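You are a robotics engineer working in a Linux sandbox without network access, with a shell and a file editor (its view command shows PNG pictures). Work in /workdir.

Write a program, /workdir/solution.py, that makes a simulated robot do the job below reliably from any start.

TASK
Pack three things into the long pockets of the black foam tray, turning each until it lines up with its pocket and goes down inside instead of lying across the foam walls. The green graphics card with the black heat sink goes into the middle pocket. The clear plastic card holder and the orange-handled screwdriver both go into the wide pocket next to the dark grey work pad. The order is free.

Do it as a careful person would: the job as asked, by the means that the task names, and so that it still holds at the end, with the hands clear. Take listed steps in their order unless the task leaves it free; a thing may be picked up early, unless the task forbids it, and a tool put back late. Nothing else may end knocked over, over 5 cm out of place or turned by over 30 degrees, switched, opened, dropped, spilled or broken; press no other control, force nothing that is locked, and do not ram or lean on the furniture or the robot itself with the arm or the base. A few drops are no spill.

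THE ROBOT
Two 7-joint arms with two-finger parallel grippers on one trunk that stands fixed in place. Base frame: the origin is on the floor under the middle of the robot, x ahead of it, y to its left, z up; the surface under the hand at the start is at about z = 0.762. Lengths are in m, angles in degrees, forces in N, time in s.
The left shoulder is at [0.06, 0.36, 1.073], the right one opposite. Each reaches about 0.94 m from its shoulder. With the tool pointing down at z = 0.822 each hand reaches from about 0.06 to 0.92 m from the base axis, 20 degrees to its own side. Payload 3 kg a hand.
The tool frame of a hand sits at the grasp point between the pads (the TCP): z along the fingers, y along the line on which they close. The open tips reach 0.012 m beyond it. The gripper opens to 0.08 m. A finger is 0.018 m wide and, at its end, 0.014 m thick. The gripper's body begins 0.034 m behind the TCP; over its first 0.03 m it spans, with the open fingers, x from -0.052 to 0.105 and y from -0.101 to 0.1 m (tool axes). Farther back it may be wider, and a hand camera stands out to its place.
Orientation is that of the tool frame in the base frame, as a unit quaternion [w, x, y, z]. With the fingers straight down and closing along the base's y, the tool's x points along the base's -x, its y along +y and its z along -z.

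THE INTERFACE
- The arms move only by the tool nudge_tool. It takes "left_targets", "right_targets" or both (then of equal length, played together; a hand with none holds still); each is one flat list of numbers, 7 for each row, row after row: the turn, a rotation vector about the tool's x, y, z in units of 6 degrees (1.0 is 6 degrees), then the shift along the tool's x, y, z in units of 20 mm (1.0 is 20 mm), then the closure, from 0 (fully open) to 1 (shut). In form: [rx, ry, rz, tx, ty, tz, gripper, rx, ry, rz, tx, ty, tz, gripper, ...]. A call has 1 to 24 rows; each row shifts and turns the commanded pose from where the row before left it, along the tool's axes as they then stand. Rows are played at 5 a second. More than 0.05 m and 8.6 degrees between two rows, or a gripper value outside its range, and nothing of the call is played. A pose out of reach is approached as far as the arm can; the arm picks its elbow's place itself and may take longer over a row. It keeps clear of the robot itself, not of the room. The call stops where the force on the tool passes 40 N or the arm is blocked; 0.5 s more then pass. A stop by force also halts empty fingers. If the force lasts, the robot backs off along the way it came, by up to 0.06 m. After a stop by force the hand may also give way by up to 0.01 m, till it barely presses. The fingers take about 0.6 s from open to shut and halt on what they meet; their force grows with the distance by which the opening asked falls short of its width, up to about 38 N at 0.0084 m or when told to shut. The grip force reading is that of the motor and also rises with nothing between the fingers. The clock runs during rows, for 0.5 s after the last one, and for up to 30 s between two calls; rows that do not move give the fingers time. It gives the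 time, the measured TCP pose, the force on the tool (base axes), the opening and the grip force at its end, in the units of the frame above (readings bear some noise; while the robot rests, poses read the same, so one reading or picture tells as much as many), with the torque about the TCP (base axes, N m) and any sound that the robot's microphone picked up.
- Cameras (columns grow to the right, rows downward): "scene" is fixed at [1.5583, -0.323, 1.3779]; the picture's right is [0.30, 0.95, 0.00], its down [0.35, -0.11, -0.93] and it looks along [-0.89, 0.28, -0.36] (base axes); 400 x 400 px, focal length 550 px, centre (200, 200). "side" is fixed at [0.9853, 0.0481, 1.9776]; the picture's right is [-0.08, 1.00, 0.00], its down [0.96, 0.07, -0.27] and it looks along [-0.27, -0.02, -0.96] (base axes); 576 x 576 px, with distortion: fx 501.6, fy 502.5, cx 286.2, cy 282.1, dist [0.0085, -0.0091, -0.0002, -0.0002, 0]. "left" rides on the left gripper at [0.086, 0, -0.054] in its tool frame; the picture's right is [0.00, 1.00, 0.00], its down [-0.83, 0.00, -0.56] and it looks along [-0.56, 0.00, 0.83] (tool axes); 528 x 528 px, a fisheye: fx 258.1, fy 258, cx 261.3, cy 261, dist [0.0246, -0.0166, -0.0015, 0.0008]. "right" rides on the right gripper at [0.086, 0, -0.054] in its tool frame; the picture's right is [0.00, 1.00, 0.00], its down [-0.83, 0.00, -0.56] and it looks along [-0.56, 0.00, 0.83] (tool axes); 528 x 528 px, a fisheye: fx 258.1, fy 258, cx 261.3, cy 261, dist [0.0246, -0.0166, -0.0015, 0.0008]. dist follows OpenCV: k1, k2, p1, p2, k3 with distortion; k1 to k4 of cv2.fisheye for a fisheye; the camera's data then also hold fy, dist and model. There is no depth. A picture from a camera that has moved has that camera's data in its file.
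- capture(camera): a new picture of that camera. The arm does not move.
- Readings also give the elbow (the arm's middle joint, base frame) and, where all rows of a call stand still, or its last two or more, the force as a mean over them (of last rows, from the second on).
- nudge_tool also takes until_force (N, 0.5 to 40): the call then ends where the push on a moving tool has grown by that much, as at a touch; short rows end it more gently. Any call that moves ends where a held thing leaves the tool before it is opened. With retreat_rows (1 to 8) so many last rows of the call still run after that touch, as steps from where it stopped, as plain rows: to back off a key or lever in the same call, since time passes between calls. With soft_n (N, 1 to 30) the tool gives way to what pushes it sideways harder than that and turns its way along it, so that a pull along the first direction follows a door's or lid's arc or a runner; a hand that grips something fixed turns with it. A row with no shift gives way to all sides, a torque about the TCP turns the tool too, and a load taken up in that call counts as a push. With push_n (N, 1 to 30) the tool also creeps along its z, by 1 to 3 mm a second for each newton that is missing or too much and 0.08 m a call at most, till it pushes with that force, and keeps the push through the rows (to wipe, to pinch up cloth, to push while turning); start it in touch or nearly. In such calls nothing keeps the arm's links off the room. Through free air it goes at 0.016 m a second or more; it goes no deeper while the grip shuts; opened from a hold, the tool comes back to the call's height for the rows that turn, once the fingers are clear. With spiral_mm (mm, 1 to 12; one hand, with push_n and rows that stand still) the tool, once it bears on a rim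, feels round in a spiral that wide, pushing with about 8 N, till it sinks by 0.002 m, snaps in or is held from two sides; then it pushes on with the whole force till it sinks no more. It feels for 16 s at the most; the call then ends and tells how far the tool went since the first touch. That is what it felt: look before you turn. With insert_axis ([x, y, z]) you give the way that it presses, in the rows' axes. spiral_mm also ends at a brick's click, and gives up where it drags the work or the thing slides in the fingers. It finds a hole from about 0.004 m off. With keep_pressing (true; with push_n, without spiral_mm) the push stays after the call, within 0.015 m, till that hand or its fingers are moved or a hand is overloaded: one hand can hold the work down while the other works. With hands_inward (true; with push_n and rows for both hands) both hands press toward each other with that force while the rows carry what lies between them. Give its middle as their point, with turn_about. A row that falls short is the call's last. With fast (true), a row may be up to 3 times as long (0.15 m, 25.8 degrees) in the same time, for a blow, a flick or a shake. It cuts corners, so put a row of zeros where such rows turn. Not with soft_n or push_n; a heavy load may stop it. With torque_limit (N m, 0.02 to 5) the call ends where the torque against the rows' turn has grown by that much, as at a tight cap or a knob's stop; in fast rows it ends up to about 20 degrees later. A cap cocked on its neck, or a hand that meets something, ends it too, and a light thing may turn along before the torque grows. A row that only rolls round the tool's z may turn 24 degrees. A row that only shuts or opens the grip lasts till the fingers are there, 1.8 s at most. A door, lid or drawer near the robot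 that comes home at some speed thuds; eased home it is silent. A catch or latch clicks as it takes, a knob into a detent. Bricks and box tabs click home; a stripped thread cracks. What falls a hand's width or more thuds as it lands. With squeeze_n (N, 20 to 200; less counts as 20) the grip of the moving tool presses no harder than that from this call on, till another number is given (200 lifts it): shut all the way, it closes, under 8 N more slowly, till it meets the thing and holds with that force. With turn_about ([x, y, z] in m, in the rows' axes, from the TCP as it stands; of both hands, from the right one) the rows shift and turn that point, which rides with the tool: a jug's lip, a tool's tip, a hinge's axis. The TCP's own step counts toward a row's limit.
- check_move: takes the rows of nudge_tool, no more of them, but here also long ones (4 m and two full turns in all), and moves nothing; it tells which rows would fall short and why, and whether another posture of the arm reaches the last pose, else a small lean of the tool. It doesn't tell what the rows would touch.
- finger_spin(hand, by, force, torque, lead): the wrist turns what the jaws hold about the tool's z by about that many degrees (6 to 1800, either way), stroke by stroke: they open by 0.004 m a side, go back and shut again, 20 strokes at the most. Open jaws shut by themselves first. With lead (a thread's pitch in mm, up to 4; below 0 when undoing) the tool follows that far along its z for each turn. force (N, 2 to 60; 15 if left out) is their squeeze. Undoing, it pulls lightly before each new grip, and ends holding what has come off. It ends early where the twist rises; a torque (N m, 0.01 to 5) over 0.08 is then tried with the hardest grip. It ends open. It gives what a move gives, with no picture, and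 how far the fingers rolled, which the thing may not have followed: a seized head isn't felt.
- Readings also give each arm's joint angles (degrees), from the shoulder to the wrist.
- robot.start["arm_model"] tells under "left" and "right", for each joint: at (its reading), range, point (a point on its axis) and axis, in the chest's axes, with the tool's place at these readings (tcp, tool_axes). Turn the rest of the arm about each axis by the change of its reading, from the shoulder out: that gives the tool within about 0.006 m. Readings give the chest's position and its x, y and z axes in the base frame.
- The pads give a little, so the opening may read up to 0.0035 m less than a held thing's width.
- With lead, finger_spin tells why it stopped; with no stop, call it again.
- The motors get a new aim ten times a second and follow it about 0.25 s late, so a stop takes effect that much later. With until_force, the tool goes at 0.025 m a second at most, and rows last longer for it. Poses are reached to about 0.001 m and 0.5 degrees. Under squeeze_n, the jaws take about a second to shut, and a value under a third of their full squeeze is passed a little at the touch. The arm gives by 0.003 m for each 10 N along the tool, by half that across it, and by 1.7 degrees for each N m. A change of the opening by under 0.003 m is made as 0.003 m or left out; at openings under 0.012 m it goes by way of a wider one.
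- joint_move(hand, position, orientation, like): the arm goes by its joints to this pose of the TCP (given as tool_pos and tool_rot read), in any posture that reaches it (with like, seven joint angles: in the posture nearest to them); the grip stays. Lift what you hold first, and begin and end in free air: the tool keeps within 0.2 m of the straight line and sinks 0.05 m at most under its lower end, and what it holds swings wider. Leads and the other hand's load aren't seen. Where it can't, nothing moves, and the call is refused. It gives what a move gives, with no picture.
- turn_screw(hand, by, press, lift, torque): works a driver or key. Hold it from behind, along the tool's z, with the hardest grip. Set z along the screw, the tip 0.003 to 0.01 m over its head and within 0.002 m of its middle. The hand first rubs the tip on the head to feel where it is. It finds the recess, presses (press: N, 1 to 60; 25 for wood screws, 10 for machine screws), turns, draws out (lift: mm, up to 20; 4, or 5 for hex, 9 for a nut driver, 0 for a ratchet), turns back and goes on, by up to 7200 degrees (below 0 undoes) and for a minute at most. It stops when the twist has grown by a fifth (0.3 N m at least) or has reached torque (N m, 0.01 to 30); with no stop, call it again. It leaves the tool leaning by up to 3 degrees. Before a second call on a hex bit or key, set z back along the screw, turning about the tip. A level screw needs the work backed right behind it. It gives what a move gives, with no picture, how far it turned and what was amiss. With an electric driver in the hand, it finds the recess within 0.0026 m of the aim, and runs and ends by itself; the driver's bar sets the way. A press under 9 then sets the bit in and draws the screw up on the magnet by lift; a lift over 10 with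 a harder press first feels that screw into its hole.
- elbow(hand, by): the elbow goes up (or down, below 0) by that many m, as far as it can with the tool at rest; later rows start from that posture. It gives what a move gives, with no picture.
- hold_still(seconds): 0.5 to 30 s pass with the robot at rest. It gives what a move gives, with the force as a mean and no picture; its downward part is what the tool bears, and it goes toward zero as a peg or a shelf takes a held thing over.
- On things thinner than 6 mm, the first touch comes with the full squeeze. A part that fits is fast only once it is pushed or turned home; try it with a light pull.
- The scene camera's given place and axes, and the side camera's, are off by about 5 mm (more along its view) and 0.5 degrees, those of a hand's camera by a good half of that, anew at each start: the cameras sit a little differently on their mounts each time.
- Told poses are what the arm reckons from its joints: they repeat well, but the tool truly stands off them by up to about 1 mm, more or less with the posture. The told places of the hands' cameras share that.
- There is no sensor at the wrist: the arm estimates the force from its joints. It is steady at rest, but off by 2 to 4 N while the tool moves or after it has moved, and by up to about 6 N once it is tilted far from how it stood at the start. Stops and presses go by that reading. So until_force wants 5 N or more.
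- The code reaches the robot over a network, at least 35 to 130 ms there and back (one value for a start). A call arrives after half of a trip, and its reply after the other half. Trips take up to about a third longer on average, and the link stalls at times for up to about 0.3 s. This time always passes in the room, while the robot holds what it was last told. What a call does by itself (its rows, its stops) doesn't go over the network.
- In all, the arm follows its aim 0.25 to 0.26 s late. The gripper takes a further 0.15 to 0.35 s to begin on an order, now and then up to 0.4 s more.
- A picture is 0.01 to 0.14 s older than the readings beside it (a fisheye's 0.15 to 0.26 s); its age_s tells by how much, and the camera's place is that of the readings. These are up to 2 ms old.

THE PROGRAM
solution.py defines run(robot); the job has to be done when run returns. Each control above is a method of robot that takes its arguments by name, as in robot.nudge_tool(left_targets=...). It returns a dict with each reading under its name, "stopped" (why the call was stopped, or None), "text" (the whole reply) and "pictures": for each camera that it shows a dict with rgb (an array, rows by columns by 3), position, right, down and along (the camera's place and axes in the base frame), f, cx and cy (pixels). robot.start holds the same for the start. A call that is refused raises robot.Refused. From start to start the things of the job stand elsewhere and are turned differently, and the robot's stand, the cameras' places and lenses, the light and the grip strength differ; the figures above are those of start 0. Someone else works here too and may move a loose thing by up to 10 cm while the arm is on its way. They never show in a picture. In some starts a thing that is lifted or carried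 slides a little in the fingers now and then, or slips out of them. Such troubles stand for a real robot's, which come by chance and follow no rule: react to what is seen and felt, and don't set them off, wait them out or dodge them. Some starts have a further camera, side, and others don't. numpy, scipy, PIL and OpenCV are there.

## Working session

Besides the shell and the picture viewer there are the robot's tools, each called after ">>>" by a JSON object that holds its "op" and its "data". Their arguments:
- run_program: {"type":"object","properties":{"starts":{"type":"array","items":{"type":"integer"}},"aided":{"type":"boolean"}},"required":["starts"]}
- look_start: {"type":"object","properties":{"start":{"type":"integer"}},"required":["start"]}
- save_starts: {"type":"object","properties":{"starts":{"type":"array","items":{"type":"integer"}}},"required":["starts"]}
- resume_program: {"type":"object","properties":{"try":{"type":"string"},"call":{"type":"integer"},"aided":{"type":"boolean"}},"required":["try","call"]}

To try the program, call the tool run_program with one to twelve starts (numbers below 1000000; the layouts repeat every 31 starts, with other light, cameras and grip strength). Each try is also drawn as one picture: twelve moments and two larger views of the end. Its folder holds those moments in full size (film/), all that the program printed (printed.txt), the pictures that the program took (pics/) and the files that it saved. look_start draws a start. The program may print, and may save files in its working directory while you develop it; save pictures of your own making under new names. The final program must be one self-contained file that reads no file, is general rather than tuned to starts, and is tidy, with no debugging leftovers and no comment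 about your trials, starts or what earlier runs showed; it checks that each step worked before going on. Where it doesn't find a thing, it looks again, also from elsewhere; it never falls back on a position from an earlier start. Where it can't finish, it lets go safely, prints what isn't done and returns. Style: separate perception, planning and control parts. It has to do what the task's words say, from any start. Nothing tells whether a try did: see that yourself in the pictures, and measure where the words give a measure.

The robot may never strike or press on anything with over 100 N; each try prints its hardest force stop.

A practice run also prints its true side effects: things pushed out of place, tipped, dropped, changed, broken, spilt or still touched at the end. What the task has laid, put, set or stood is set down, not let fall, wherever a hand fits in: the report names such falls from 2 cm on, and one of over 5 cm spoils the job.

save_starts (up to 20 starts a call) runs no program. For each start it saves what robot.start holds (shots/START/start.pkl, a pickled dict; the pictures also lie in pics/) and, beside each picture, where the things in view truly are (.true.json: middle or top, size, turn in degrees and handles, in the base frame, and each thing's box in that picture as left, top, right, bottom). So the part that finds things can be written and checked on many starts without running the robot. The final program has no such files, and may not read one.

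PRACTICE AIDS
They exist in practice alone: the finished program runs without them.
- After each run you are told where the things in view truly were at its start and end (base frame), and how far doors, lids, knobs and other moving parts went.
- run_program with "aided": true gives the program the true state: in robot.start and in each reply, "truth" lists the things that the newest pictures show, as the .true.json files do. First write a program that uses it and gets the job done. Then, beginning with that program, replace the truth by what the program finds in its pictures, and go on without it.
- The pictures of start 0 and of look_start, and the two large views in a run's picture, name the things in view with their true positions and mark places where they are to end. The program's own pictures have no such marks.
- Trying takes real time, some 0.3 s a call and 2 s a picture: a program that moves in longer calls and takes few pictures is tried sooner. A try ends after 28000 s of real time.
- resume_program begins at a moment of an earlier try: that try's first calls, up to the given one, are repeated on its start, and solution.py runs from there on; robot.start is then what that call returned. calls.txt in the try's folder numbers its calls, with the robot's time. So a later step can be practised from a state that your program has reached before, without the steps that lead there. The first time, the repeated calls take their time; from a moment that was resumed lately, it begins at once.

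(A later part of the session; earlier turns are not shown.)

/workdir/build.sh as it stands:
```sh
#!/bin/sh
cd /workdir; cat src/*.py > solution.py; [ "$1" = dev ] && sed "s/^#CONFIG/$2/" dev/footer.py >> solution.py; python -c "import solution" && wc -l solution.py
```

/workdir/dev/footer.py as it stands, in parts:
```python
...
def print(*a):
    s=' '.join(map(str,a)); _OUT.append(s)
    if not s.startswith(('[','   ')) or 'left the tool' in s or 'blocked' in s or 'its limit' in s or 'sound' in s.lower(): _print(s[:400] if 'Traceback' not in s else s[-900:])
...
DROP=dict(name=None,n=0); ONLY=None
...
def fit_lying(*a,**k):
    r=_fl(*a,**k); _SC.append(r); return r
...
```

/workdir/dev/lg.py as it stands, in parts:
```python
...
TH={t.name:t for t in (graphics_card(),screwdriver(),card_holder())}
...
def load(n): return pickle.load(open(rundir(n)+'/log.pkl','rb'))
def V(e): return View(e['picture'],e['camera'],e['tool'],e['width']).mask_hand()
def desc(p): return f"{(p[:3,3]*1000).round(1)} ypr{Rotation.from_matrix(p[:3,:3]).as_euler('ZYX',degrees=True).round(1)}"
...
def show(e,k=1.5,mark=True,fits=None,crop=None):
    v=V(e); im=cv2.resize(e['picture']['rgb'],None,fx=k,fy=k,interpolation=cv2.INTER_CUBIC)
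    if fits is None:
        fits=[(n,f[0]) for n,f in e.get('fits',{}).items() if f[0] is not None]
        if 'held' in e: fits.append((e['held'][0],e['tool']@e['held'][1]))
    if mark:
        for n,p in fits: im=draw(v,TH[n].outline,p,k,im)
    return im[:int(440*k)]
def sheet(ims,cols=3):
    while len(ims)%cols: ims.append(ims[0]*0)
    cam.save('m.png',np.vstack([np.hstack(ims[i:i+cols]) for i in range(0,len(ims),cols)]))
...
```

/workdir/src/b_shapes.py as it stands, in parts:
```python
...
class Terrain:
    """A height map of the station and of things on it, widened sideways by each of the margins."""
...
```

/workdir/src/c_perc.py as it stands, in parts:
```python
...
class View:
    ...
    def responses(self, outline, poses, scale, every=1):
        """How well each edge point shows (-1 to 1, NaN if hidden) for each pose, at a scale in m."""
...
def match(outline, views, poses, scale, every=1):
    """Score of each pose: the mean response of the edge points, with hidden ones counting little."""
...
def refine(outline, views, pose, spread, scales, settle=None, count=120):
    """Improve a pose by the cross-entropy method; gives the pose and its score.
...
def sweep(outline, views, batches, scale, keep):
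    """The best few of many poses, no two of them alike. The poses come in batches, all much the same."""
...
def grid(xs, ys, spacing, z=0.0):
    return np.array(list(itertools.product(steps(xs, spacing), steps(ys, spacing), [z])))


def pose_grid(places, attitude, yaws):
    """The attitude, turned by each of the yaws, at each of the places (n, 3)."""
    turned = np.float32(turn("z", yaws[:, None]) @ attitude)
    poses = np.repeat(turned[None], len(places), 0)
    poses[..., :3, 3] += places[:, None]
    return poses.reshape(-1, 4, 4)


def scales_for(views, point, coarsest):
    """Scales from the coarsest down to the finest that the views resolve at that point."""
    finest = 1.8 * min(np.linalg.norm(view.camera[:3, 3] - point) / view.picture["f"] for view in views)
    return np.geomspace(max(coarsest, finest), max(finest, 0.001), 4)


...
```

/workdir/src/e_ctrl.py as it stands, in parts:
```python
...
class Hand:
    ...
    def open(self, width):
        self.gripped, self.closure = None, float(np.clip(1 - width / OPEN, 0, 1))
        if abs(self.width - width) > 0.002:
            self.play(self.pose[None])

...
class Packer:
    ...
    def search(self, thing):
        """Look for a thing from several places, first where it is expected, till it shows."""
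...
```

View /workdir/dev/m.png

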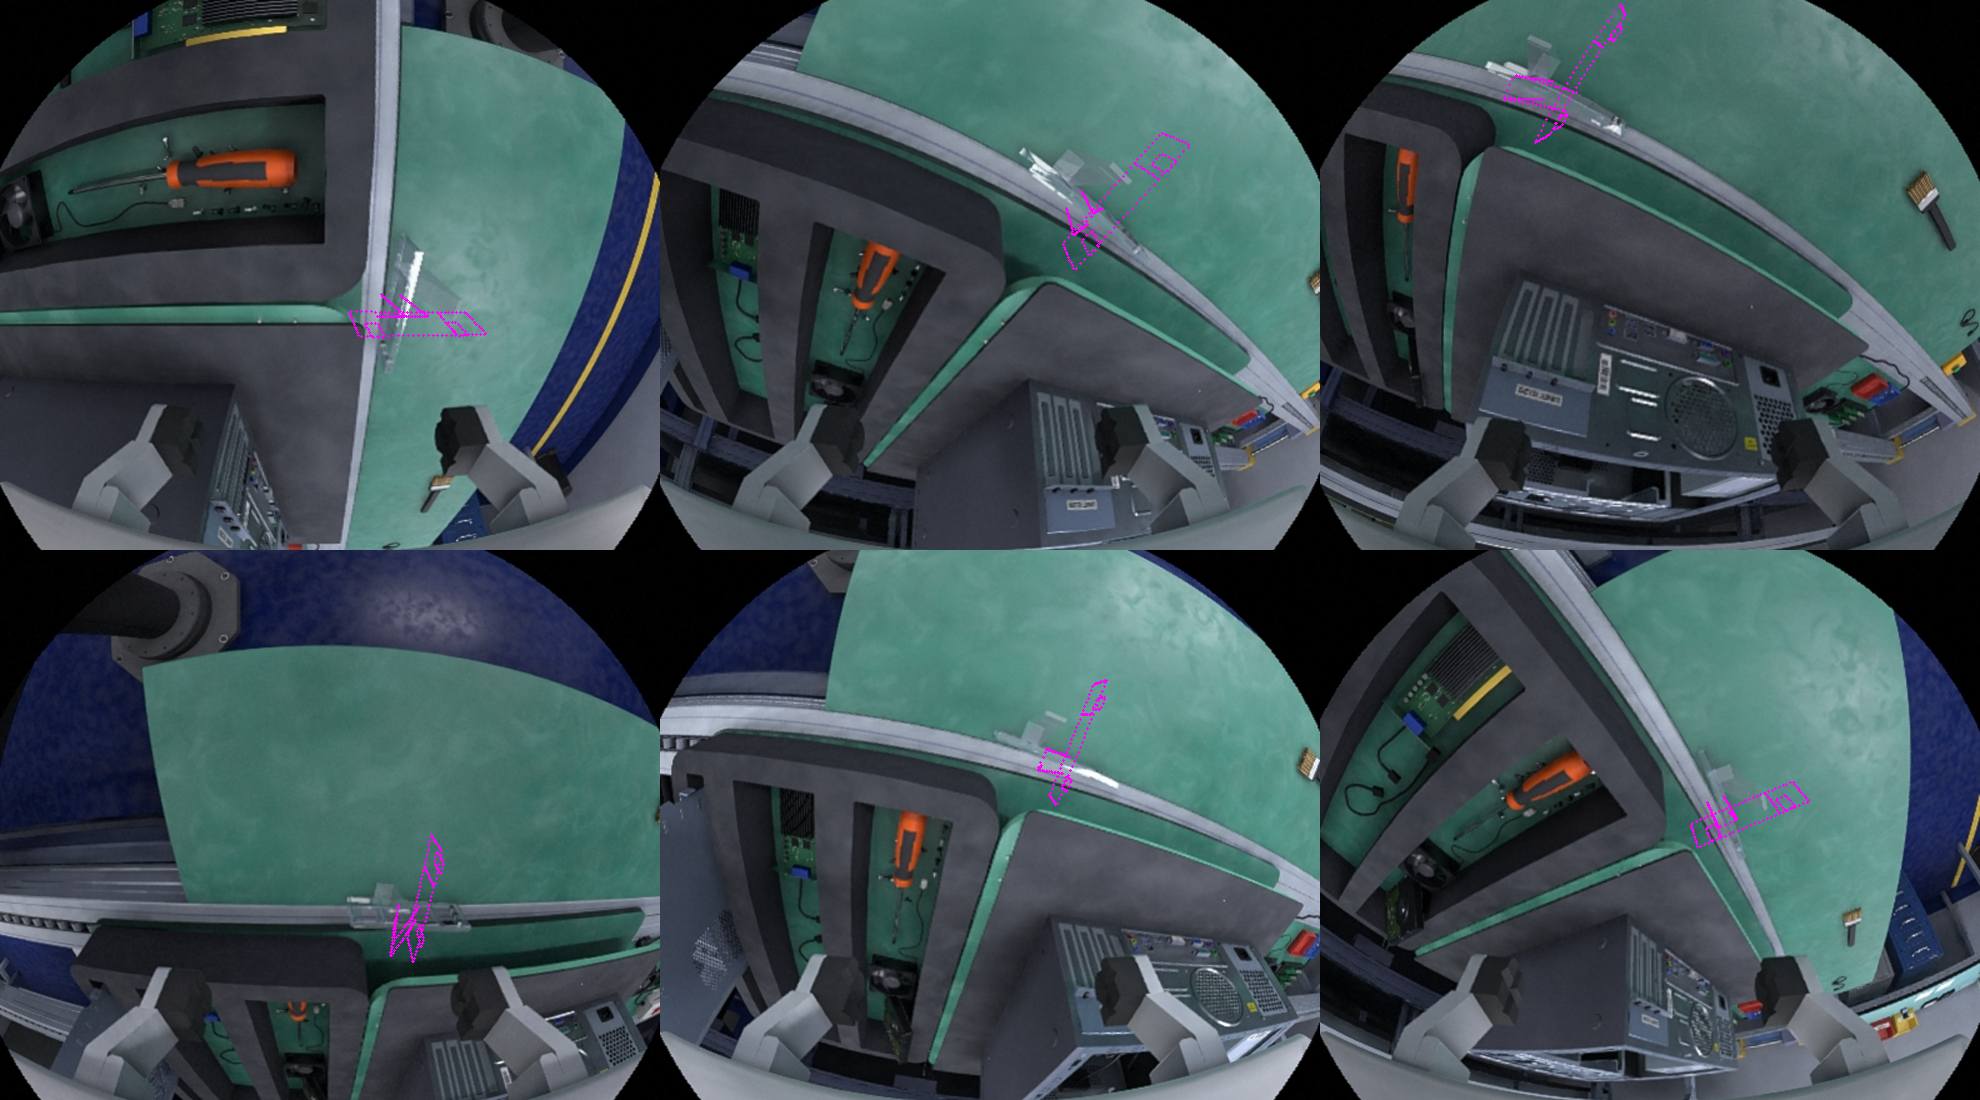

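```bash
cd /workdir/dev; cat > e20.py <<'E'
from lg import *
L=load('23.20'); th=TH['card holder']
T=Terrain()
vs=[V(e) for e in L[14:34]]
sel=[vs[i] for i in (0,1,3,5,10,11)]
P=pose_grid(grid((-.11,-.05),(.11,.17),.002,.762),th.rests[2],np.r_[75:106:3,255:286:3])
g=sweep(th.outline,sel,[P],.004,5)
fits=[refine(th.outline,sel,p.astype(float),(.003,.003,.002,3,3,3),(.003,.002,.0015)) for p in g]
for f in fits: print(desc(f[0]),f[1])
pose=max(fits,key=lambda f:f[1])[0]
pickle.dump(pose,open('p20.pkl','wb'))
for i,v in enumerate(vs):
    r=v.responses(th.outline,pose[None],scales_for([v],pose[:3,3],.004)[-1])
    print(14+i,round(np.isfinite(r).mean(),2),round(float(match(th.outline,[v],pose[None],scales_for([v],pose[:3,3],.004)[-1])[0]),2),round(float(fit_lying(th,[v],T,pose)[1]),2),round(float(fit_lying(th,[v],T,pose,9)[1]),2),L[14+i].get('fits',{}).get('card holder',[0,0,0])[2])
sheet([show(L[i],1.25,fits=[('card holder',pose)]) for i in (14,15,17,19,24,25)])
E
python e20.py
```

```text
[-66.9 138.2 799. ] ypr[ 84.    0.7 -93.7] 0.16488653112340856
[-73.5 144.1 800.5] ypr[ 92.1   0.4 -93.2] 0.1241032635724103
[-77.2 147.2 798.8] ypr[ 98.6   2.2 -90.9] 0.1213395012749566
[-55.  124.5 793.4] ypr[ 71.7   5.1 -97.6] 0.1482108787254051
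[-49.5 116.9 794.4] ypr[103.   -5.2 -96.8] 0.13082953559027777
14 1.0 0.09 0.14 0.28 0.56
15 1.0 0.15 0.17 0.23 0.45
16 1.0 -0.05 0.11 0.21 0.43
17 1.0 0.28 0.3 0.42 0.47
18 1.0 0.07 0.16 0.21 0.47
19 1.0 0.3 0.35 0.37 0.38
20 1.0 0.19 0.33 0.38 0.44
21 1.0 0.14 0.18 0.21 0.41
22 0.28 0.16 0.21 0.21 0.36
23 0.48 -0.17 0.13 0.18 0.44
24 1.0 0.2 0.28 0.39 0.45
25 1.0 0.11 0.14 0.21 0.44
26 1.0 0.15 0.19 0.29 0.57
27 1.0 0.09 0.14 0.26 0.43
28 1.0 0.32 0.37 0.4 0.42
29 1.0 0.35 0.44 0.5 0.45
30 1.0 0.15 0.24 0.26 0.43
31 1.0 0.13 0.25 0.26 0.41
32 0.0 0.0 0.0 0.0 0.33
33 1.0 -0.02 0.31 0.36 0.52
```

View /workdir/dev/m.png

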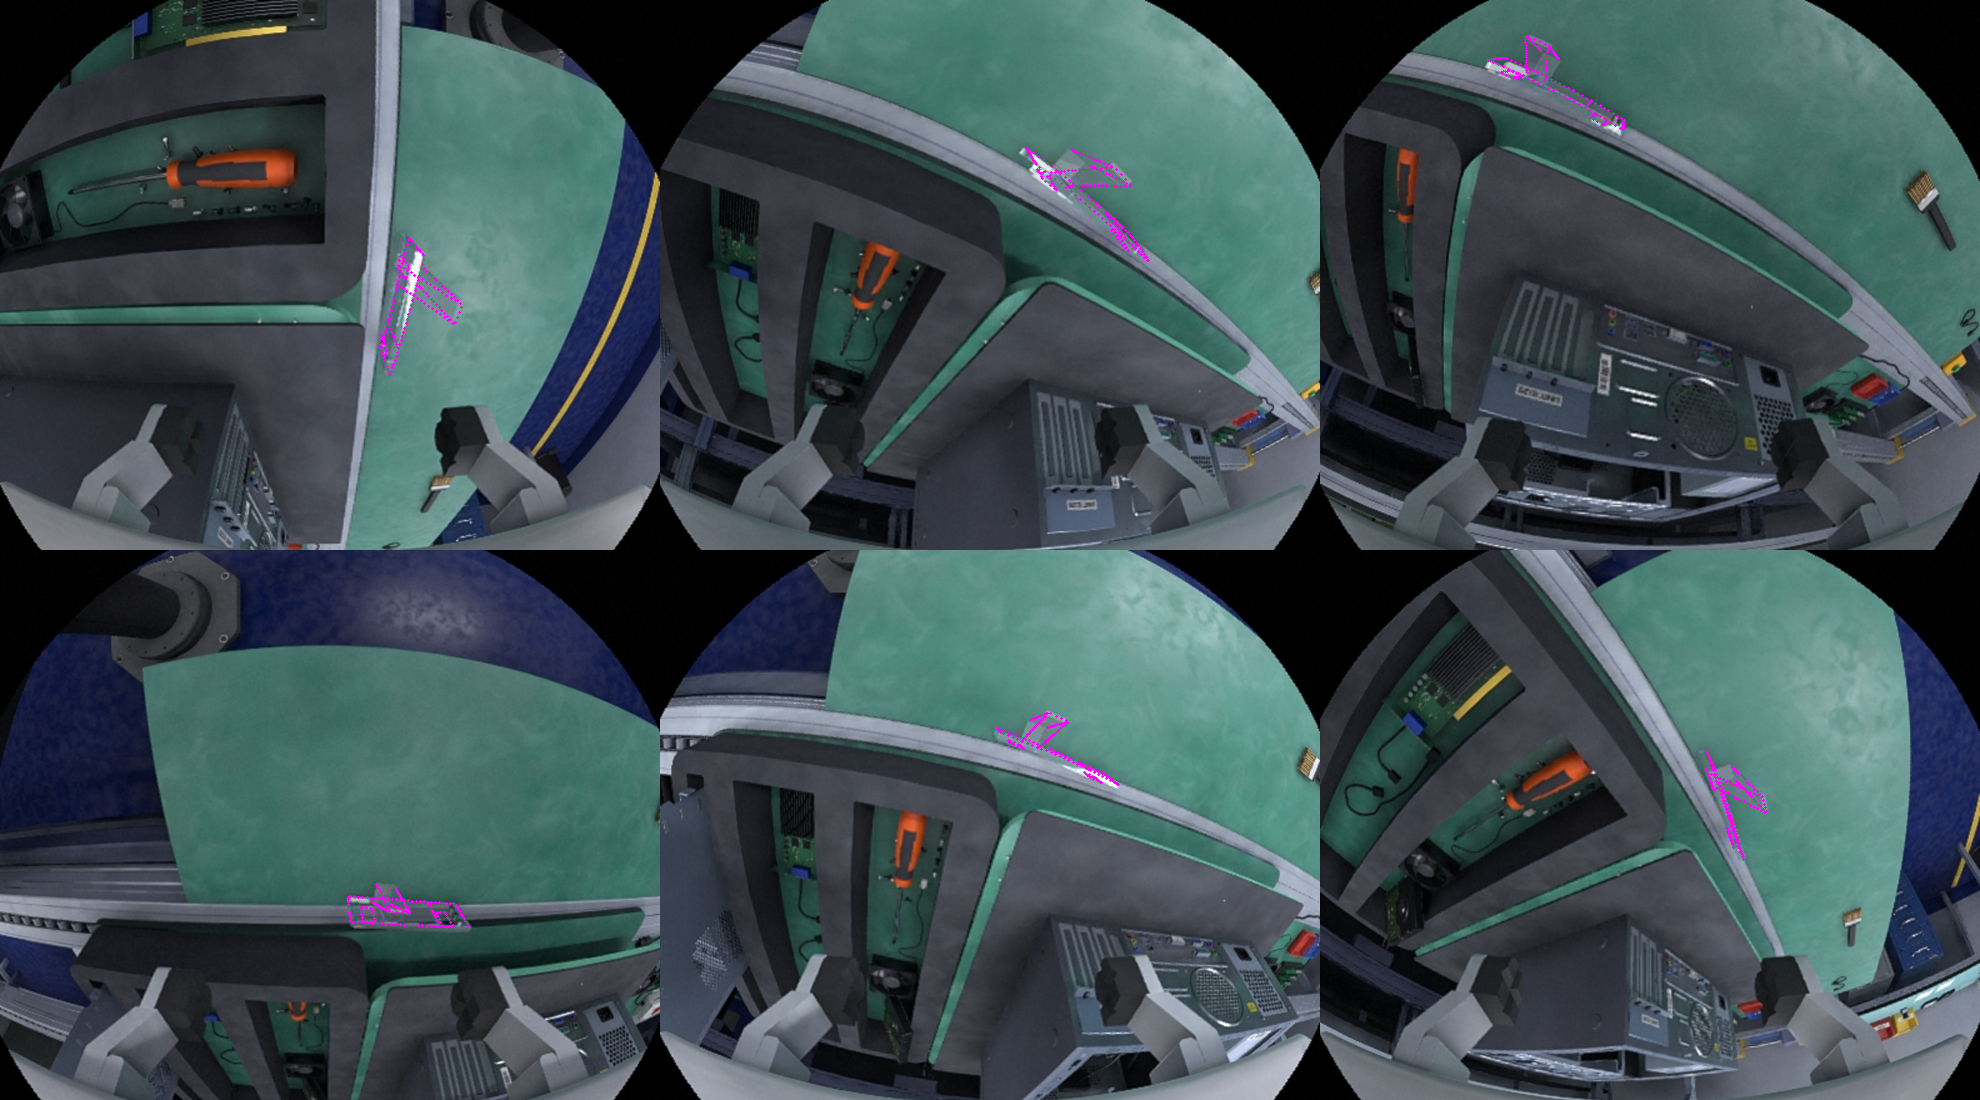

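```bash
cd /workdir; ./build.sh dev "DROP=dict(name='card holder',n=2,modes=['cross']); ONLY=['card holder']"
```

```text
1778 solution.py
```

>>> {"op": "run_program", "data": {"starts": [2,3,5,6,8,10,11,13,14,15,17,18], "aided": true}}

```text
start 2: the program ran to its end; ended at 97 s after 37 calls; force stops 0; side effects: none; picture: runs/024_start2/film.png
truly, at the start (base frame, m): graphics card middle [0.618, 0.163, 0.77], turned -135.0 degrees; foam tray cable pocket top [0.781, -0.352, 0.777], turned -135.0 degrees; cross screwdriver middle [0.904, -0.093, 0.871], turned -47.0 degrees; foam tray screw pocket top [0.883, -0.251, 0.777], turned -135.0 degrees; clear card holder middle [0.73, 0.344, 0.784], turned -93.0 degrees; side panel middle [0.634, -0.393, 0.935], turned 45.0 degrees; wide drive power plug middle [0.678, -0.271, 0.78], turned 52.0 degrees; data plug middle [0.744, -0.259, 0.78], turned 50.0 degrees; drive power cable middle [0.73, -0.319, 0.779]; narrow supply plug middle [0.782, -0.327, 0.78], turned -46.0 degrees; data plug middle [0.81, -0.365, 0.78], turned -10.0 degrees; fan plug middle [0.808, -0.135, 0.78], turned 42.0 degrees; data cable middle [0.817, -0.37, 0.779]; fan lead middle [0.879, -0.207, 0.778]
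truly, at the end (base frame, m): graphics card middle [0.618, 0.163, 0.77], turned -135.0 degrees; foam tray cable pocket top [0.781, -0.352, 0.777], turned -135.0 degrees; cross screwdriver middle [0.904, -0.093, 0.871], turned -47.0 degrees; foam tray screw pocket top [0.883, -0.251, 0.777], turned -135.0 degrees; clear card holder middle [0.743, -0.115, 0.806], turned -132.0 degrees; side panel middle [0.634, -0.393, 0.935], turned 45.0 degrees
truly, parts that move: fan rotor turns from 0 (shut) to 360 (open) degrees: -0 at the start, -0 to -0 on the way, -0 at the end; power supply fan rotor turns from 0 (shut) to 360 (open) degrees: 0 at the start, 0 to 0 on the way, 0 at the end
DROP cross [37.7, -6.0, 947.0] ypr[-89.1, 1.3, 4.5]
Trouble with the card holder: it has slipped.
Not packed: graphics card, screwdriver.
time 96.7 calls 35 cpu 32

start 3: the program ran to its end; ended at 203 s after 83 calls; force stops 0; side effects: none; picture: runs/024_start3/film.png
truly, at the start (base frame, m): graphics card middle [0.618, 0.163, 0.77], turned -135.0 degrees; foam tray cable pocket top [0.781, -0.352, 0.777], turned -135.0 degrees; cross screwdriver middle [0.904, -0.093, 0.871], turned -47.0 degrees; foam tray screw pocket top [0.882, -0.251, 0.777], turned -135.0 degrees; clear card holder middle [0.658, 0.335, 0.784], turned 138.0 degrees; side panel middle [0.634, -0.393, 0.935], turned 45.0 degrees; wide drive power plug middle [0.678, -0.271, 0.78], turned 52.0 degrees; card slot cover middle [0.93, 0.054, 0.921], turned -132.0 degrees; drive power cable middle [0.73, -0.319, 0.779]; data plug middle [0.744, -0.259, 0.78], turned 50.0 degrees
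truly, at the end (base frame, m): graphics card middle [0.618, 0.163, 0.77], turned -135.0 degrees; foam tray cable pocket top [0.781, -0.352, 0.777], turned -135.0 degrees; cross screwdriver middle [0.904, -0.093, 0.871], turned -47.0 degrees; foam tray screw pocket top [0.882, -0.251, 0.777], turned -135.0 degrees; clear card holder middle [0.773, -0.154, 0.787], turned -129.0 degrees; side panel middle [0.634, -0.393, 0.935], turned 45.0 degrees
truly, parts that move: fan rotor turns from 0 (shut) to 360 (open) degrees: -0 at the start, -0 to -0 on the way, -0 at the end; power supply fan rotor turns from 0 (shut) to 360 (open) degrees: 0 at the start, 0 to 0 on the way, 0 at the end
DROP cross [-85.5, 96.2, 948.8] ypr[57.8, -3.6, -3.0]
Trouble with the card holder: it has slipped.
Trouble with the card holder: it is no longer where it was.
DROP cross [-93.5, -25.8, 977.2] ypr[80.5, 22.5, -20.8]
Trouble with the card holder: it has slipped.
Not packed: graphics card, screwdriver.
time 203.4 calls 79 cpu 62

start 5: the program ran to its end; ended at 315 s after 124 calls; force stops 0; side effects: none; picture: runs/024_start5/film.png
truly, at the start (base frame, m): graphics card middle [0.689, 0.092, 0.77], turned -135.0 degrees; foam tray cable pocket top [0.852, -0.423, 0.777], turned -135.0 degrees; cross screwdriver middle [0.975, -0.164, 0.871], turned -47.0 degrees; foam tray screw pocket top [0.953, -0.322, 0.777], turned -135.0 degrees; clear card holder middle [0.838, 0.205, 0.784], turned -26.0 degrees; side panel middle [0.705, -0.464, 0.935], turned 45.0 degrees; card slot cover middle [1.0, -0.017, 0.921], turned -132.0 degrees; wide drive power plug middle [0.749, -0.341, 0.78], turned 52.0 degrees
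truly, at the end (base frame, m): graphics card middle [0.689, 0.092, 0.77], turned -135.0 degrees; foam tray cable pocket top [0.852, -0.423, 0.777], turned -135.0 degrees; cross screwdriver middle [0.975, -0.164, 0.871], turned -47.0 degrees; foam tray screw pocket top [0.953, -0.322, 0.777], turned -135.0 degrees; clear card holder middle [0.813, -0.195, 0.806], turned 44.0 degrees; side panel middle [0.705, -0.464, 0.935], turned 45.0 degrees
truly, parts that move: fan rotor turns from 0 (shut) to 360 (open) degrees: -0 at the start, -0 to -0 on the way, -0 at the end; power supply fan rotor turns from 0 (shut) to 360 (open) degrees: 0 at the start, 0 to 0 on the way, 0 at the end; processor fan rotor turns from 0 (shut) to 360 (open) degrees: -0 at the start, -0 to -0 on the way, -0 at the end
   stop c15: in row 13 (left hand): the held thing left the tool; the commanded pose  F [-0.4, -0.3, 0.0] w 0.0 z 0.8533
Trouble with the card holder: it has slipped.
DROP cross [-46.2, 33.9, 947.8] ypr[90.5, -1.5, -0.8]
Trouble with the card holder: it has slipped.
The card holder is not to be found.
DROP cross [-54.7, -26.0, 973.3] ypr[99.2, 2.7, -35.0]
Trouble with the card holder: it has slipped.
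Not packed: graphics card, screwdriver.
time 315.3 calls 120 cpu 92

start 6: the program ran to its end; ended at 263 s after 108 calls; force stops 0; side effects: none; picture: runs/024_start6/film.png
truly, at the start (base frame, m): graphics card middle [0.654, 0.128, 0.77], turned -135.0 degrees; foam tray cable pocket top [0.816, -0.388, 0.777], turned -135.0 degrees; cross screwdriver middle [0.94, -0.128, 0.871], turned -47.0 degrees; foam tray screw pocket top [0.918, -0.286, 0.777], turned -135.0 degrees; clear card holder middle [0.783, 0.268, 0.784], turned 148.0 degrees; side panel middle [0.67, -0.429, 0.935], turned 45.0 degrees; wide drive power plug middle [0.713, -0.306, 0.78], turned 52.0 degrees; drive power cable middle [0.765, -0.354, 0.779]; data plug middle [0.779, -0.294, 0.78], turned 50.0 degrees; narrow supply plug middle [0.817, -0.363, 0.78], turned -46.0 degrees
truly, at the end (base frame, m): graphics card middle [0.654, 0.128, 0.77], turned -135.0 degrees; foam tray cable pocket top [0.816, -0.388, 0.777], turned -135.0 degrees; cross screwdriver middle [0.94, -0.128, 0.871], turned -47.0 degrees; foam tray screw pocket top [0.918, -0.286, 0.777], turned -135.0 degrees; clear card holder middle [0.78, -0.159, 0.807], turned 43.0 degrees; side panel middle [0.67, -0.429, 0.935], turned 45.0 degrees
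truly, parts that move: fan rotor turns from 0 (shut) to 360 (open) degrees: -0 at the start, -0 to -0 on the way, -0 at the end; power supply fan rotor turns from 0 (shut) to 360 (open) degrees: 0 at the start, 0 to 0 on the way, 0 at the end; processor fan rotor turns from 0 (shut) to 360 (open) degrees: -0 at the start, -0 to -0 on the way, -0 at the end
Trouble with the card holder: it is no longer where it was.
DROP cross [4.8, 15.5, 945.1] ypr[107.1, -0.1, -0.8]
Trouble with the card holder: it has slipped.
DROP cross [11.6, 14.1, 892.4] ypr[106.4, 0.1, 0.3]
Trouble with the card holder: it is caught on something.
Not packed: graphics card, screwdriver.
time 263.4 calls 104 cpu 62

start 8: the program ran to its end; ended at 159 s after 65 calls; force stops 0; side effects: none; picture: runs/024_start8/film.png
truly, at the start (base frame, m): graphics card middle [0.618, 0.092, 0.77], turned -135.0 degrees; foam tray cable pocket top [0.781, -0.423, 0.777], turned -135.0 degrees; cross screwdriver middle [0.904, -0.164, 0.871], turned -47.0 degrees; foam tray screw pocket top [0.883, -0.322, 0.777], turned -135.0 degrees; clear card holder middle [0.696, 0.228, 0.784], turned -13.0 degrees; side panel middle [0.634, -0.464, 0.935], turned 45.0 degrees; card slot cover middle [0.93, -0.017, 0.921], turned -132.0 degrees
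truly, at the end (base frame, m): graphics card middle [0.618, 0.092, 0.77], turned -135.0 degrees; foam tray cable pocket top [0.781, -0.423, 0.777], turned -135.0 degrees; cross screwdriver middle [0.904, -0.164, 0.871], turned -47.0 degrees; foam tray screw pocket top [0.883, -0.322, 0.777], turned -135.0 degrees; clear card holder middle [0.75, -0.189, 0.806], turned 44.0 degrees; side panel middle [0.634, -0.464, 0.935], turned 45.0 degrees
truly, parts that move: fan rotor turns from 0 (shut) to 360 (open) degrees: -0 at the start, -0 to -0 on the way, -0 at the end; power supply fan rotor turns from 0 (shut) to 360 (open) degrees: 0 at the start, 0 to 0 on the way, 0 at the end; processor fan rotor turns from 0 (shut) to 360 (open) degrees: -0 at the start, -0 to -0 on the way, -0 at the end
DROP cross [15.5, 65.3, 953.6] ypr[74.3, -12.2, 0.2]
Trouble with the card holder: it has slipped.
DROP cross [11.0, 66.5, 892.0] ypr[71.4, 0.0, -0.1]
Trouble with the card holder: it has slipped.
Not packed: graphics card, screwdriver.
time 159.2 calls 61 cpu 45

start 10: the program ran to its end; ended at 319 s after 109 calls; force stops 0; side effects: none; picture: runs/024_start10/film.png
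truly, at the start (base frame, m): graphics card middle [0.583, 0.128, 0.77], turned -135.0 degrees; foam tray cable pocket top [0.746, -0.388, 0.777], turned -135.0 degrees; cross screwdriver middle [0.869, -0.128, 0.871], turned -47.0 degrees; foam tray screw pocket top [0.847, -0.286, 0.777], turned -135.0 degrees; clear card holder middle [0.706, 0.309, 0.784], turned 139.0 degrees; side panel middle [0.599, -0.429, 0.935], turned 45.0 degrees; wide drive power plug middle [0.643, -0.306, 0.78], turned 52.0 degrees; data plug middle [0.708, -0.294, 0.78], turned 50.0 degrees; drive power cable middle [0.694, -0.354, 0.779]; narrow supply plug middle [0.746, -0.363, 0.78], turned -46.0 degrees
truly, at the end (base frame, m): graphics card middle [0.58, 0.131, 0.77], turned -136.0 degrees; foam tray cable pocket top [0.746, -0.388, 0.777], turned -135.0 degrees; cross screwdriver middle [0.869, -0.128, 0.871], turned -47.0 degrees; foam tray screw pocket top [0.847, -0.286, 0.777], turned -135.0 degrees; clear card holder middle [0.738, -0.175, 0.788], turned 47.0 degrees; side panel middle [0.599, -0.429, 0.935], turned 45.0 degrees
truly, parts that move: fan rotor turns from 0 (shut) to 360 (open) degrees: -0 at the start, -0 to -0 on the way, -0 at the end; power supply fan rotor turns from 0 (shut) to 360 (open) degrees: 0 at the start, 0 to 0 on the way, 0 at the end; processor fan rotor turns from 0 (shut) to 360 (open) degrees: -0 at the start, -0 to -0 on the way, -0 at the end; drive cage flap turns from 0 (shut) to 95 (open) degrees: -0 at the start, -0 to -0 on the way, -0 at the end
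DROP cross [-69.5, 59.2, 950.5] ypr[68.0, -2.0, -2.5]
Trouble with the card holder: it has slipped.
DROP cross [-71.4, 22.5, 955.9] ypr[-93.3, 7.9, 13.8]
Trouble with the card holder: it has slipped.
Not packed: graphics card, screwdriver.
time 319.2 calls 105 cpu 104

start 11: the program ran to its end; ended at 242 s after 80 calls; force stops 0; side effects: none; picture: runs/024_start11/film.png
truly, at the start (base frame, m): graphics card middle [0.618, 0.092, 0.77], turned -135.0 degrees; foam tray cable pocket top [0.781, -0.423, 0.777], turned -135.0 degrees; cross screwdriver middle [0.904, -0.164, 0.871], turned -47.0 degrees; foam tray screw pocket top [0.883, -0.322, 0.777], turned -135.0 degrees; clear card holder middle [0.727, 0.283, 0.784], turned 132.0 degrees; side panel middle [0.634, -0.464, 0.935], turned 45.0 degrees; wide drive power plug middle [0.678, -0.341, 0.78], turned 52.0 degrees; data plug middle [0.744, -0.33, 0.78], turned 50.0 degrees; drive power cable middle [0.73, -0.389, 0.779]; narrow supply plug middle [0.782, -0.398, 0.78], turned -46.0 degrees; data plug middle [0.81, -0.436, 0.78], turned -10.0 degrees; data cable middle [0.817, -0.441, 0.779]
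truly, at the end (base frame, m): graphics card middle [0.618, 0.092, 0.77], turned -135.0 degrees; foam tray cable pocket top [0.781, -0.423, 0.777], turned -135.0 degrees; cross screwdriver middle [0.904, -0.164, 0.871], turned -47.0 degrees; foam tray screw pocket top [0.883, -0.322, 0.777], turned -135.0 degrees; clear card holder middle [0.794, -0.23, 0.791], turned 37.0 degrees; side panel middle [0.634, -0.464, 0.935], turned 45.0 degrees
truly, parts that move: fan rotor turns from 0 (shut) to 360 (open) degrees: -0 at the start, -0 to -0 on the way, -0 at the end; power supply fan rotor turns from 0 (shut) to 360 (open) degrees: 0 at the start, 0 to 0 on the way, 0 at the end; processor fan rotor turns from 0 (shut) to 360 (open) degrees: -0 at the start, -0 to -0 on the way, -0 at the end; drive cage flap turns from 0 (shut) to 95 (open) degrees: -0 at the start, -0 to -0 on the way, -0 at the end
DROP cross [20.1, 10.0, 947.7] ypr[129.5, 5.4, -0.9]
Trouble with the card holder: it has slipped.
The card holder is not to be found.
Not packed: graphics card, screwdriver.
time 242.3 calls 78 cpu 89

start 13: the program ran to its end; ended at 201 s after 84 calls; force stops 0; side effects: none; picture: runs/024_start13/film.png
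truly, at the start (base frame, m): graphics card middle [0.618, 0.092, 0.77], turned -135.0 degrees; foam tray cable pocket top [0.781, -0.423, 0.777], turned -135.0 degrees; cross screwdriver middle [0.904, -0.164, 0.871], turned -47.0 degrees; foam tray screw pocket top [0.882, -0.322, 0.777], turned -135.0 degrees; clear card holder middle [0.772, 0.212, 0.784], turned 77.0 degrees; side panel middle [0.634, -0.464, 0.935], turned 45.0 degrees; wide drive power plug middle [0.678, -0.342, 0.78], turned 52.0 degrees; card slot cover middle [0.93, -0.017, 0.921], turned -132.0 degrees
truly, at the end (base frame, m): graphics card middle [0.618, 0.092, 0.77], turned -135.0 degrees; foam tray cable pocket top [0.781, -0.423, 0.777], turned -135.0 degrees; cross screwdriver middle [0.904, -0.164, 0.871], turned -47.0 degrees; foam tray screw pocket top [0.882, -0.322, 0.777], turned -135.0 degrees; clear card holder middle [0.745, -0.185, 0.806], turned 48.0 degrees; side panel middle [0.634, -0.464, 0.935], turned 45.0 degrees
truly, parts that move: fan rotor turns from 0 (shut) to 360 (open) degrees: -0 at the start, -0 to -0 on the way, -0 at the end; power supply fan rotor turns from 0 (shut) to 360 (open) degrees: 0 at the start, 0 to 0 on the way, 0 at the end; processor fan rotor turns from 0 (shut) to 360 (open) degrees: -0 at the start, -0 to -0 on the way, -0 at the end
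   stop c33: in row 14 (right hand): the held thing left the tool; the commanded pose F [-1.3, 0.6, -1.0] w 0.0 z 0.8566
Trouble with the card holder: it has slipped.
DROP cross [41.9, 22.8, 945.5] ypr[101.9, -0.0, -0.7]
Trouble with the card holder: it has slipped.
DROP cross [106.9, 13.7, 890.1] ypr[92.7, -0.9, 29.4]
Trouble with the card holder: it has slipped.
Not packed: graphics card, screwdriver.
time 200.4 calls 80 cpu 57

start 14: the program ran to its end; ended at 349 s after 119 calls; force stops 0; side effects: none; picture: runs/024_start14/film.png
truly, at the start (base frame, m): graphics card middle [0.583, 0.057, 0.77], turned -135.0 degrees; foam tray cable pocket top [0.746, -0.458, 0.777], turned -135.0 degrees; cross screwdriver middle [0.869, -0.199, 0.871], turned -47.0 degrees; foam tray screw pocket top [0.847, -0.357, 0.777], turned -135.0 degrees; clear card holder middle [0.705, 0.16, 0.784], turned -75.0 degrees; side panel middle [0.599, -0.499, 0.935], turned 45.0 degrees; wide drive power plug middle [0.643, -0.377, 0.78], turned 52.0 degrees; card slot cover middle [0.894, -0.052, 0.921], turned -132.0 degrees; data plug middle [0.708, -0.365, 0.78], turned 50.0 degrees; drive power cable middle [0.694, -0.425, 0.779]; narrow supply plug middle [0.746, -0.433, 0.78], turned -46.0 degrees; data plug middle [0.774, -0.471, 0.78], turned -10.0 degrees
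truly, at the end (base frame, m): graphics card middle [0.583, 0.057, 0.77], turned -135.0 degrees; foam tray cable pocket top [0.746, -0.458, 0.777], turned -135.0 degrees; cross screwdriver middle [0.869, -0.199, 0.871], turned -47.0 degrees; foam tray screw pocket top [0.847, -0.357, 0.777], turned -135.0 degrees; clear card holder middle [0.725, -0.228, 0.79], turned -136.0 degrees; side panel middle [0.599, -0.499, 0.935], turned 45.0 degrees
truly, parts that move: fan rotor turns from 0 (shut) to 360 (open) degrees: -0 at the start, -0 to -0 on the way, -0 at the end; power supply fan rotor turns from 0 (shut) to 360 (open) degrees: 0 at the start, 0 to 0 on the way, 0 at the end; processor fan rotor turns from 0 (shut) to 360 (open) degrees: -0 at the start, -0 to -0 on the way, -0 at the end; drive cage flap turns from 0 (shut) to 95 (open) degrees: -0 at the start, -0 to -0 on the way, -0 at the end
DROP cross [-49.1, 25.3, 949.2] ypr[114.2, -7.9, 3.0]
Trouble with the card holder: it has slipped.
DROP cross [26.6, 29.9, 949.4] ypr[175.3, 3.2, 2.4]
Trouble with the card holder: it has slipped.
Trouble with the card holder: no hand can take it as it lies.
Trouble with the card holder: no hand can take it as it lies.
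Trouble with the card holder: it is no longer where it was.
Trouble with the card holder: no hand can take it as it lies.
Trouble with the card holder: it is no longer where it was.
Trouble with the card holder: no hand can take it as it lies.
Not packed: graphics card, screwdriver.
time 349.3 calls 115 cpu 129

start 15: the program ran to its end; ended at 209 s after 85 calls; force stops 0; side effects: none; picture: runs/024_start15/film.png
truly, at the start (base frame, m): graphics card middle [0.654, 0.128, 0.77], turned -135.0 degrees; foam tray cable pocket top [0.816, -0.388, 0.777], turned -135.0 degrees; cross screwdriver middle [0.94, -0.128, 0.871], turned -47.0 degrees; foam tray screw pocket top [0.918, -0.286, 0.777], turned -135.0 degrees; clear card holder middle [0.84, 0.235, 0.784], turned -128.0 degrees; side panel middle [0.67, -0.429, 0.935], turned 45.0 degrees; card slot cover middle [0.965, 0.019, 0.921], turned -132.0 degrees; wide drive power plug middle [0.713, -0.306, 0.78], turned 52.0 degrees
truly, at the end (base frame, m): graphics card middle [0.654, 0.128, 0.77], turned -135.0 degrees; foam tray cable pocket top [0.816, -0.388, 0.777], turned -135.0 degrees; cross screwdriver middle [0.94, -0.128, 0.871], turned -47.0 degrees; foam tray screw pocket top [0.918, -0.286, 0.777], turned -135.0 degrees; clear card holder middle [0.821, -0.186, 0.806], turned -136.0 degrees; side panel middle [0.67, -0.429, 0.935], turned 45.0 degrees
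truly, parts that move: fan rotor turns from 0 (shut) to 360 (open) degrees: -0 at the start, -0 to -0 on the way, -0 at the end; power supply fan rotor turns from 0 (shut) to 360 (open) degrees: 0 at the start, 0 to 0 on the way, 0 at the end; processor fan rotor turns from 0 (shut) to 360 (open) degrees: -0 at the start, -0 to -0 on the way, -0 at the end
DROP cross [-38.4, -14.6, 949.2] ypr[89.8, -8.2, 3.0]
Trouble with the card holder: it has slipped.
DROP cross [-38.4, -13.4, 892.6] ypr[90.1, -0.1, -0.0]
Trouble with the card holder: it has slipped.
Not packed: graphics card, screwdriver.
time 208.6 calls 81 cpu 52

start 17: the program ran to its end; ended at 262 s after 110 calls; force stops 0; side effects: none; picture: runs/024_start17/film.png
truly, at the start (base frame, m): graphics card middle [0.583, 0.057, 0.77], turned -135.0 degrees; foam tray cable pocket top [0.746, -0.458, 0.777], turned -135.0 degrees; cross screwdriver middle [0.869, -0.199, 0.871], turned -47.0 degrees; foam tray screw pocket top [0.847, -0.357, 0.777], turned -135.0 degrees; clear card holder middle [0.779, 0.163, 0.784], turned 105.0 degrees; side panel middle [0.599, -0.499, 0.935], turned 45.0 degrees; wide drive power plug middle [0.643, -0.377, 0.78], turned 52.0 degrees; data plug middle [0.708, -0.365, 0.78], turned 50.0 degrees; drive power cable middle [0.694, -0.425, 0.779]; narrow supply plug middle [0.746, -0.433, 0.78], turned -46.0 degrees; data plug middle [0.774, -0.471, 0.78], turned -10.0 degrees; data cable middle [0.782, -0.476, 0.779]; fan lead middle [0.844, -0.313, 0.778]
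truly, at the end (base frame, m): graphics card middle [0.583, 0.057, 0.77], turned -135.0 degrees; foam tray cable pocket top [0.746, -0.458, 0.777], turned -135.0 degrees; cross screwdriver middle [0.869, -0.199, 0.871], turned -47.0 degrees; foam tray screw pocket top [0.847, -0.357, 0.777], turned -135.0 degrees; clear card holder middle [0.711, -0.23, 0.807], turned 45.0 degrees; side panel middle [0.599, -0.499, 0.935], turned 45.0 degrees
truly, parts that move: fan rotor turns from 0 (shut) to 360 (open) degrees: -0 at the start, -0 to -0 on the way, -0 at the end; power supply fan rotor turns from 0 (shut) to 360 (open) degrees: 0 at the start, 0 to 0 on the way, 0 at the end; processor fan rotor turns from 0 (shut) to 360 (open) degrees: -0 at the start, -0 to -0 on the way, -0 at the end
DROP cross [-0.9, 89.1, 942.4] ypr[98.0, -0.7, 0.3]
Trouble with the card holder: it has slipped.
DROP cross [16.9, 77.0, 892.3] ypr[96.6, 0.4, 0.1]
Trouble with the card holder: it is caught on something.
Not packed: graphics card, screwdriver.
time 261.8 calls 106 cpu 64

start 18: the program ran to its end; ended at 75 s after 32 calls; force stops 0; side effects: none; picture: runs/024_start18/film.png
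truly, at the start (base frame, m): graphics card middle [0.654, 0.057, 0.77], turned -135.0 degrees; foam tray cable pocket top [0.816, -0.459, 0.777], turned -135.0 degrees; cross screwdriver middle [0.94, -0.199, 0.871], turned -47.0 degrees; foam tray screw pocket top [0.918, -0.357, 0.777], turned -135.0 degrees; clear card holder middle [0.802, 0.079, 0.784], turned -136.0 degrees; side panel middle [0.67, -0.499, 0.935], turned 45.0 degrees; wide drive power plug middle [0.713, -0.377, 0.78], turned 52.0 degrees
truly, at the end (base frame, m): graphics card middle [0.654, 0.057, 0.77], turned -135.0 degrees; foam tray cable pocket top [0.816, -0.459, 0.777], turned -135.0 degrees; cross screwdriver middle [0.94, -0.199, 0.871], turned -47.0 degrees; foam tray screw pocket top [0.918, -0.357, 0.777], turned -135.0 degrees; clear card holder middle [0.783, -0.216, 0.809], turned -134.0 degrees; side panel middle [0.67, -0.499, 0.935], turned 45.0 degrees
truly, parts that move: fan rotor turns from 0 (shut) to 360 (open) degrees: -0 at the start, -0 to -0 on the way, -0 at the end; processor fan rotor turns from 0 (shut) to 360 (open) degrees: -0 at the start, -0 to -0 on the way, -0 at the end
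DROP cross [-5.8, 0.6, 953.8] ypr[89.5, -14.8, 2.8]
Trouble with the card holder: it has slipped.
Not packed: graphics card, screwdriver.
time 74.5 calls 30 cpu 24
```

```bash
cd /workdir/dev; cat > dr.py <<'E'
import re,glob,sys
for d in sorted(glob.glob(f'/workdir/runs/{int(sys.argv[1]):03d}_*')):
    out=[];n=None
    for l in open(d+'/trace.txt'):
        m=re.search(r'look: #(\d+)',l)
        if m: n=m.group(1)
        if l.startswith('DROP') or 'left the tool' in l: out.append('\n   DROP')
        m=re.search(r'sight: card holder (\w+) (\[.*?\] ypr\[.*?\]) \[(.*)\] \(',l)
        if m and out:
            sc=max(map(float,m.group(3).split(','))) if m.group(3) else 0
            pos=re.sub(r'\.\d','',m.group(2))
            out.append(f"#{n}:{sc:.2f}"+(f" T {pos}" if m.group(1)=='True' else ''))
        if 'shut: w 0.0' in l and 'w 0.0 ' not in l and out: out.append('GRIP')
    print(d.split('start')[1],' '.join(out))
E
python dr.py 24
```

```text
10 
   DROP #3:0.40 #3:0.48 #4:0.54 #4:0.54 #5:0.62 #6:0.48 #7:0.54 #8:0.77 T [-180, 87, 801] ypr[171, 13, -170] #9:0.71 T [-179, 89, 800] ypr[173, 7, -168] GRIP 
   DROP #11:0.48 #11:0.49 #12:0.48 #12:0.48 #13:0.44 #14:0.45 #15:0.34 #16:0.83 T [-99, 64, 806] ypr[176, 28, 175] #17:0.67 T [-99, 64, 805] ypr[176, 26, 176] GRIP #20:0.71 T [115, -7, 812] ypr[6, 8, -165] #21:0.67 T [116, -3, 808] ypr[3, 13, -170] #22:0.68 T [115, -4, 808] ypr[3, 13, -170] #23:0.67 T [116, -3, 808] ypr[3, 13, -170]
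11 
   DROP #7:0.48 #7:0.55 #8:0.64 #8:0.64 #9:0.64 #10:0.64 #11:0.51 #12:0.56 #13:0.52 #14:0.41 #15:0.39 #16:0.49 #17:0.52 #17:0.52 #18:0.84 T [145, -7, 808] ypr[-3, 13, -170] #19:0.82 T [146, -4, 814] ypr[-2, 15, -165] #20:0.83 T [146, -5, 814] ypr[-3, 15, -164]
13 
   DROP #5:0.80 T [-182, 39, 765] ypr[-138, 0, -4] #6:0.78 T [-181, 39, 765] ypr[-138, 0, 0] GRIP 
   DROP #8:0.52 #8:0.77 T [34, 7, 824] ypr[-176, -41, 2] #9:0.66 T [35, 5, 824] ypr[-176, -42, -1] GRIP 
   DROP #11:0.80 T [75, 5, 777] ypr[-178, 0, 0] #12:0.71 T [76, 6, 777] ypr[-179, 0, 0] #13:0.72 T [76, 5, 777] ypr[-179, 0, 0] #14:0.73 T [76, 6, 777] ypr[-179, 0, 0]
14 
   DROP #3:0.41 #3:0.43 #4:0.44 #4:0.44 #5:0.53 #6:0.40 #7:0.54 #8:0.36 #9:0.70 T [-156, 108, 794] ypr[154, 13, -170] #10:0.67 T [-154, 110, 799] ypr[154, 13, -162] GRIP 
   DROP #12:0.58 #12:0.85 T [59, 6, 835] ypr[166, -42, -174] #13:0.64 T [58, 7, 834] ypr[165, -40, -177] #14:0.47 #14:0.46 T [56, 8, 835] ypr[167, -46, -175] #15:0.53 #16:0.63 T [58, 6, 832] ypr[165, -41, -174] #17:0.44 #17:0.49 #18:0.61 T [58, 2, 835] ypr[166, -43, -172] #19:0.43 #20:0.48 #20:0.48 #21:0.68 T [58, 9, 834] ypr[165, -41, -176] #22:0.82 T [59, 4, 838] ypr[166, -39, -175] #23:0.70 T [57, 4, 837] ypr[165, -38, -177] GRIP #26:0.83 T [86, 12, 813] ypr[-176, 7, -166] #27:0.55 T [81, 14, 808] ypr[-177, 13, -170] #28:0.57 T [81, 13, 808] ypr[-177, 13, -170] #29:0.56 T [81, 14, 808] ypr[-177, 13, -170]
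15 
   DROP #7:0.64 T [-9, -6, 855] ypr[0, 0, 0] #8:0.75 T [-9, -6, 855] ypr[0, 0, 0] GRIP 
   DROP #9:0.75 T [-3, -7, 855] ypr[1, 0, 0] #10:0.76 T [-5, -6, 855] ypr[0, 0, 0] GRIP #13:0.83 T [128, 2, 782] ypr[-0, -2, 2] #14:0.63 T [122, 3, 777] ypr[-1, 0, 0] #15:0.62 T [122, 3, 777] ypr[-1, 0, 0] #16:0.64 T [122, 2, 777] ypr[-1, 0, 0]
17 
   DROP #7:0.80 T [-8, 64, 855] ypr[-173, 0, 0] #8:0.87 T [-10, 65, 855] ypr[-173, 0, 0] GRIP 
   DROP GRIP #9:0.88 T [-9, 62, 855] ypr[-173, 0, 0] #10:0.58 T [-14, 65, 855] ypr[-174, 0, 0] GRIP #12:0.60 T [-196, 7, 762] ypr[-179, 0, 0] #13:0.85 T [-194, 6, 762] ypr[-179, 0, 0] GRIP #16:0.78 T [84, -3, 780] ypr[-178, -0, 16] #17:0.63 T [83, -1, 777] ypr[-178, 0, 0] #18:0.63 T [82, -0, 777] ypr[-179, 0, 0] #19:0.63 T [82, 0, 777] ypr[-178, 0, 0]
18 
   DROP #3:0.81 T [76, 3, 777] ypr[2, 0, 0] #4:0.78 T [74, 4, 777] ypr[0, 0, 0] #5:0.79 T [74, 4, 777] ypr[0, 0, 0] #6:0.78 T [74, 4, 777] ypr[0, 0, 0]
2 
   DROP #4:0.82 T [76, -1, 777] ypr[2, 0, 0] #5:0.85 T [75, 1, 777] ypr[1, 0, 0] #6:0.87 T [76, 1, 777] ypr[2, 0, 0] #7:0.86 T [75, 1, 777] ypr[1, 0, 0]
3 
   DROP #3:0.67 T [-72, -24, 800] ypr[-61, 13, -170] #4:0.40 #5:0.57 T [-79, -26, 801] ypr[-59, 4, -157] #6:0.63 T [-75, -24, 802] ypr[-61, 9, -155] GRIP 
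   DROP #8:0.67 T [-86, -83, 796] ypr[-75, 13, -170] #9:0.71 T [-89, -88, 800] ypr[-75, 19, -158] #10:0.70 T [-90, -85, 799] ypr[-76, 15, -153] GRIP #13:0.90 T [117, -3, 808] ypr[-171, 13, -170] #14:0.85 T [115, -4, 810] ypr[-170, 16, -172] #15:0.86 T [115, -4, 810] ypr[-170, 16, -172] #16:0.86 T [115, -4, 810] ypr[-170, 16, -173]
5 
   DROP #2:0.85 T [-194, 288, 762] ypr[109, 0, 0] #3:0.88 T [-194, 288, 762] ypr[109, 0, 0] GRIP #5:0.81 T [-198, 48, 762] ypr[-179, 0, 0] #6:0.76 T [-194, 48, 762] ypr[-179, 0, 0] GRIP 
   DROP #8:0.42 #8:0.41 #9:0.45 #9:0.59 #10:0.41 #11:0.35 #12:0.51 #13:0.44 #14:0.39 #15:0.46 #16:0.38 #17:0.39 #17:0.75 T [-57, 42, 818] ypr[-159, 50, 15] #18:0.85 T [-54, 44, 820] ypr[-159, 51, 12] GRIP 
   DROP #20:0.78 T [-34, -24, 855] ypr[175, 0, 0] #21:0.82 T [-32, -23, 855] ypr[175, 0, 0] GRIP #24:0.77 T [81, -5, 777] ypr[179, 0, 0] #25:0.61 T [79, -6, 777] ypr[178, 0, 0] #26:0.59 T [79, -6, 777] ypr[179, 0, 0]
6 
   DROP #8:0.83 T [-11, -1, 855] ypr[-163, 0, 0] #9:0.84 T [-14, -1, 855] ypr[-163, 0, 0] GRIP 
   DROP GRIP #10:0.89 T [-13, -2, 855] ypr[-163, 0, 0] #11:0.63 T [-17, -1, 855] ypr[-163, 0, 0] GRIP #13:0.67 T [-166, 8, 762] ypr[-159, 0, 0] #14:0.76 T [-164, 7, 762] ypr[-159, 0, 0] GRIP #17:0.78 T [81, -6, 781] ypr[178, -0, 20] #18:0.62 T [78, -3, 777] ypr[179, 0, 0] #19:0.63 T [78, -3, 777] ypr[180, 0, 0] #20:0.63 T [78, -3, 777] ypr[179, 0, 0]
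8 
   DROP #3:0.76 T [-16, 70, 855] ypr[162, 0, 0] #4:0.83 T [-19, 68, 855] ypr[161, 0, 0] GRIP 
   DROP #5:0.81 T [-18, 68, 855] ypr[160, 0, 0] #6:0.83 T [-19, 67, 855] ypr[160, 0, 0] GRIP #9:0.90 T [81, 2, 777] ypr[179, 0, 0] #10:0.66 T [82, 5, 777] ypr[-179, 0, 0] #11:0.66 T [82, 3, 777] ypr[179, 0, 0] #12:0.71 T [84, 3, 777] ypr[179, 0, 0]
```

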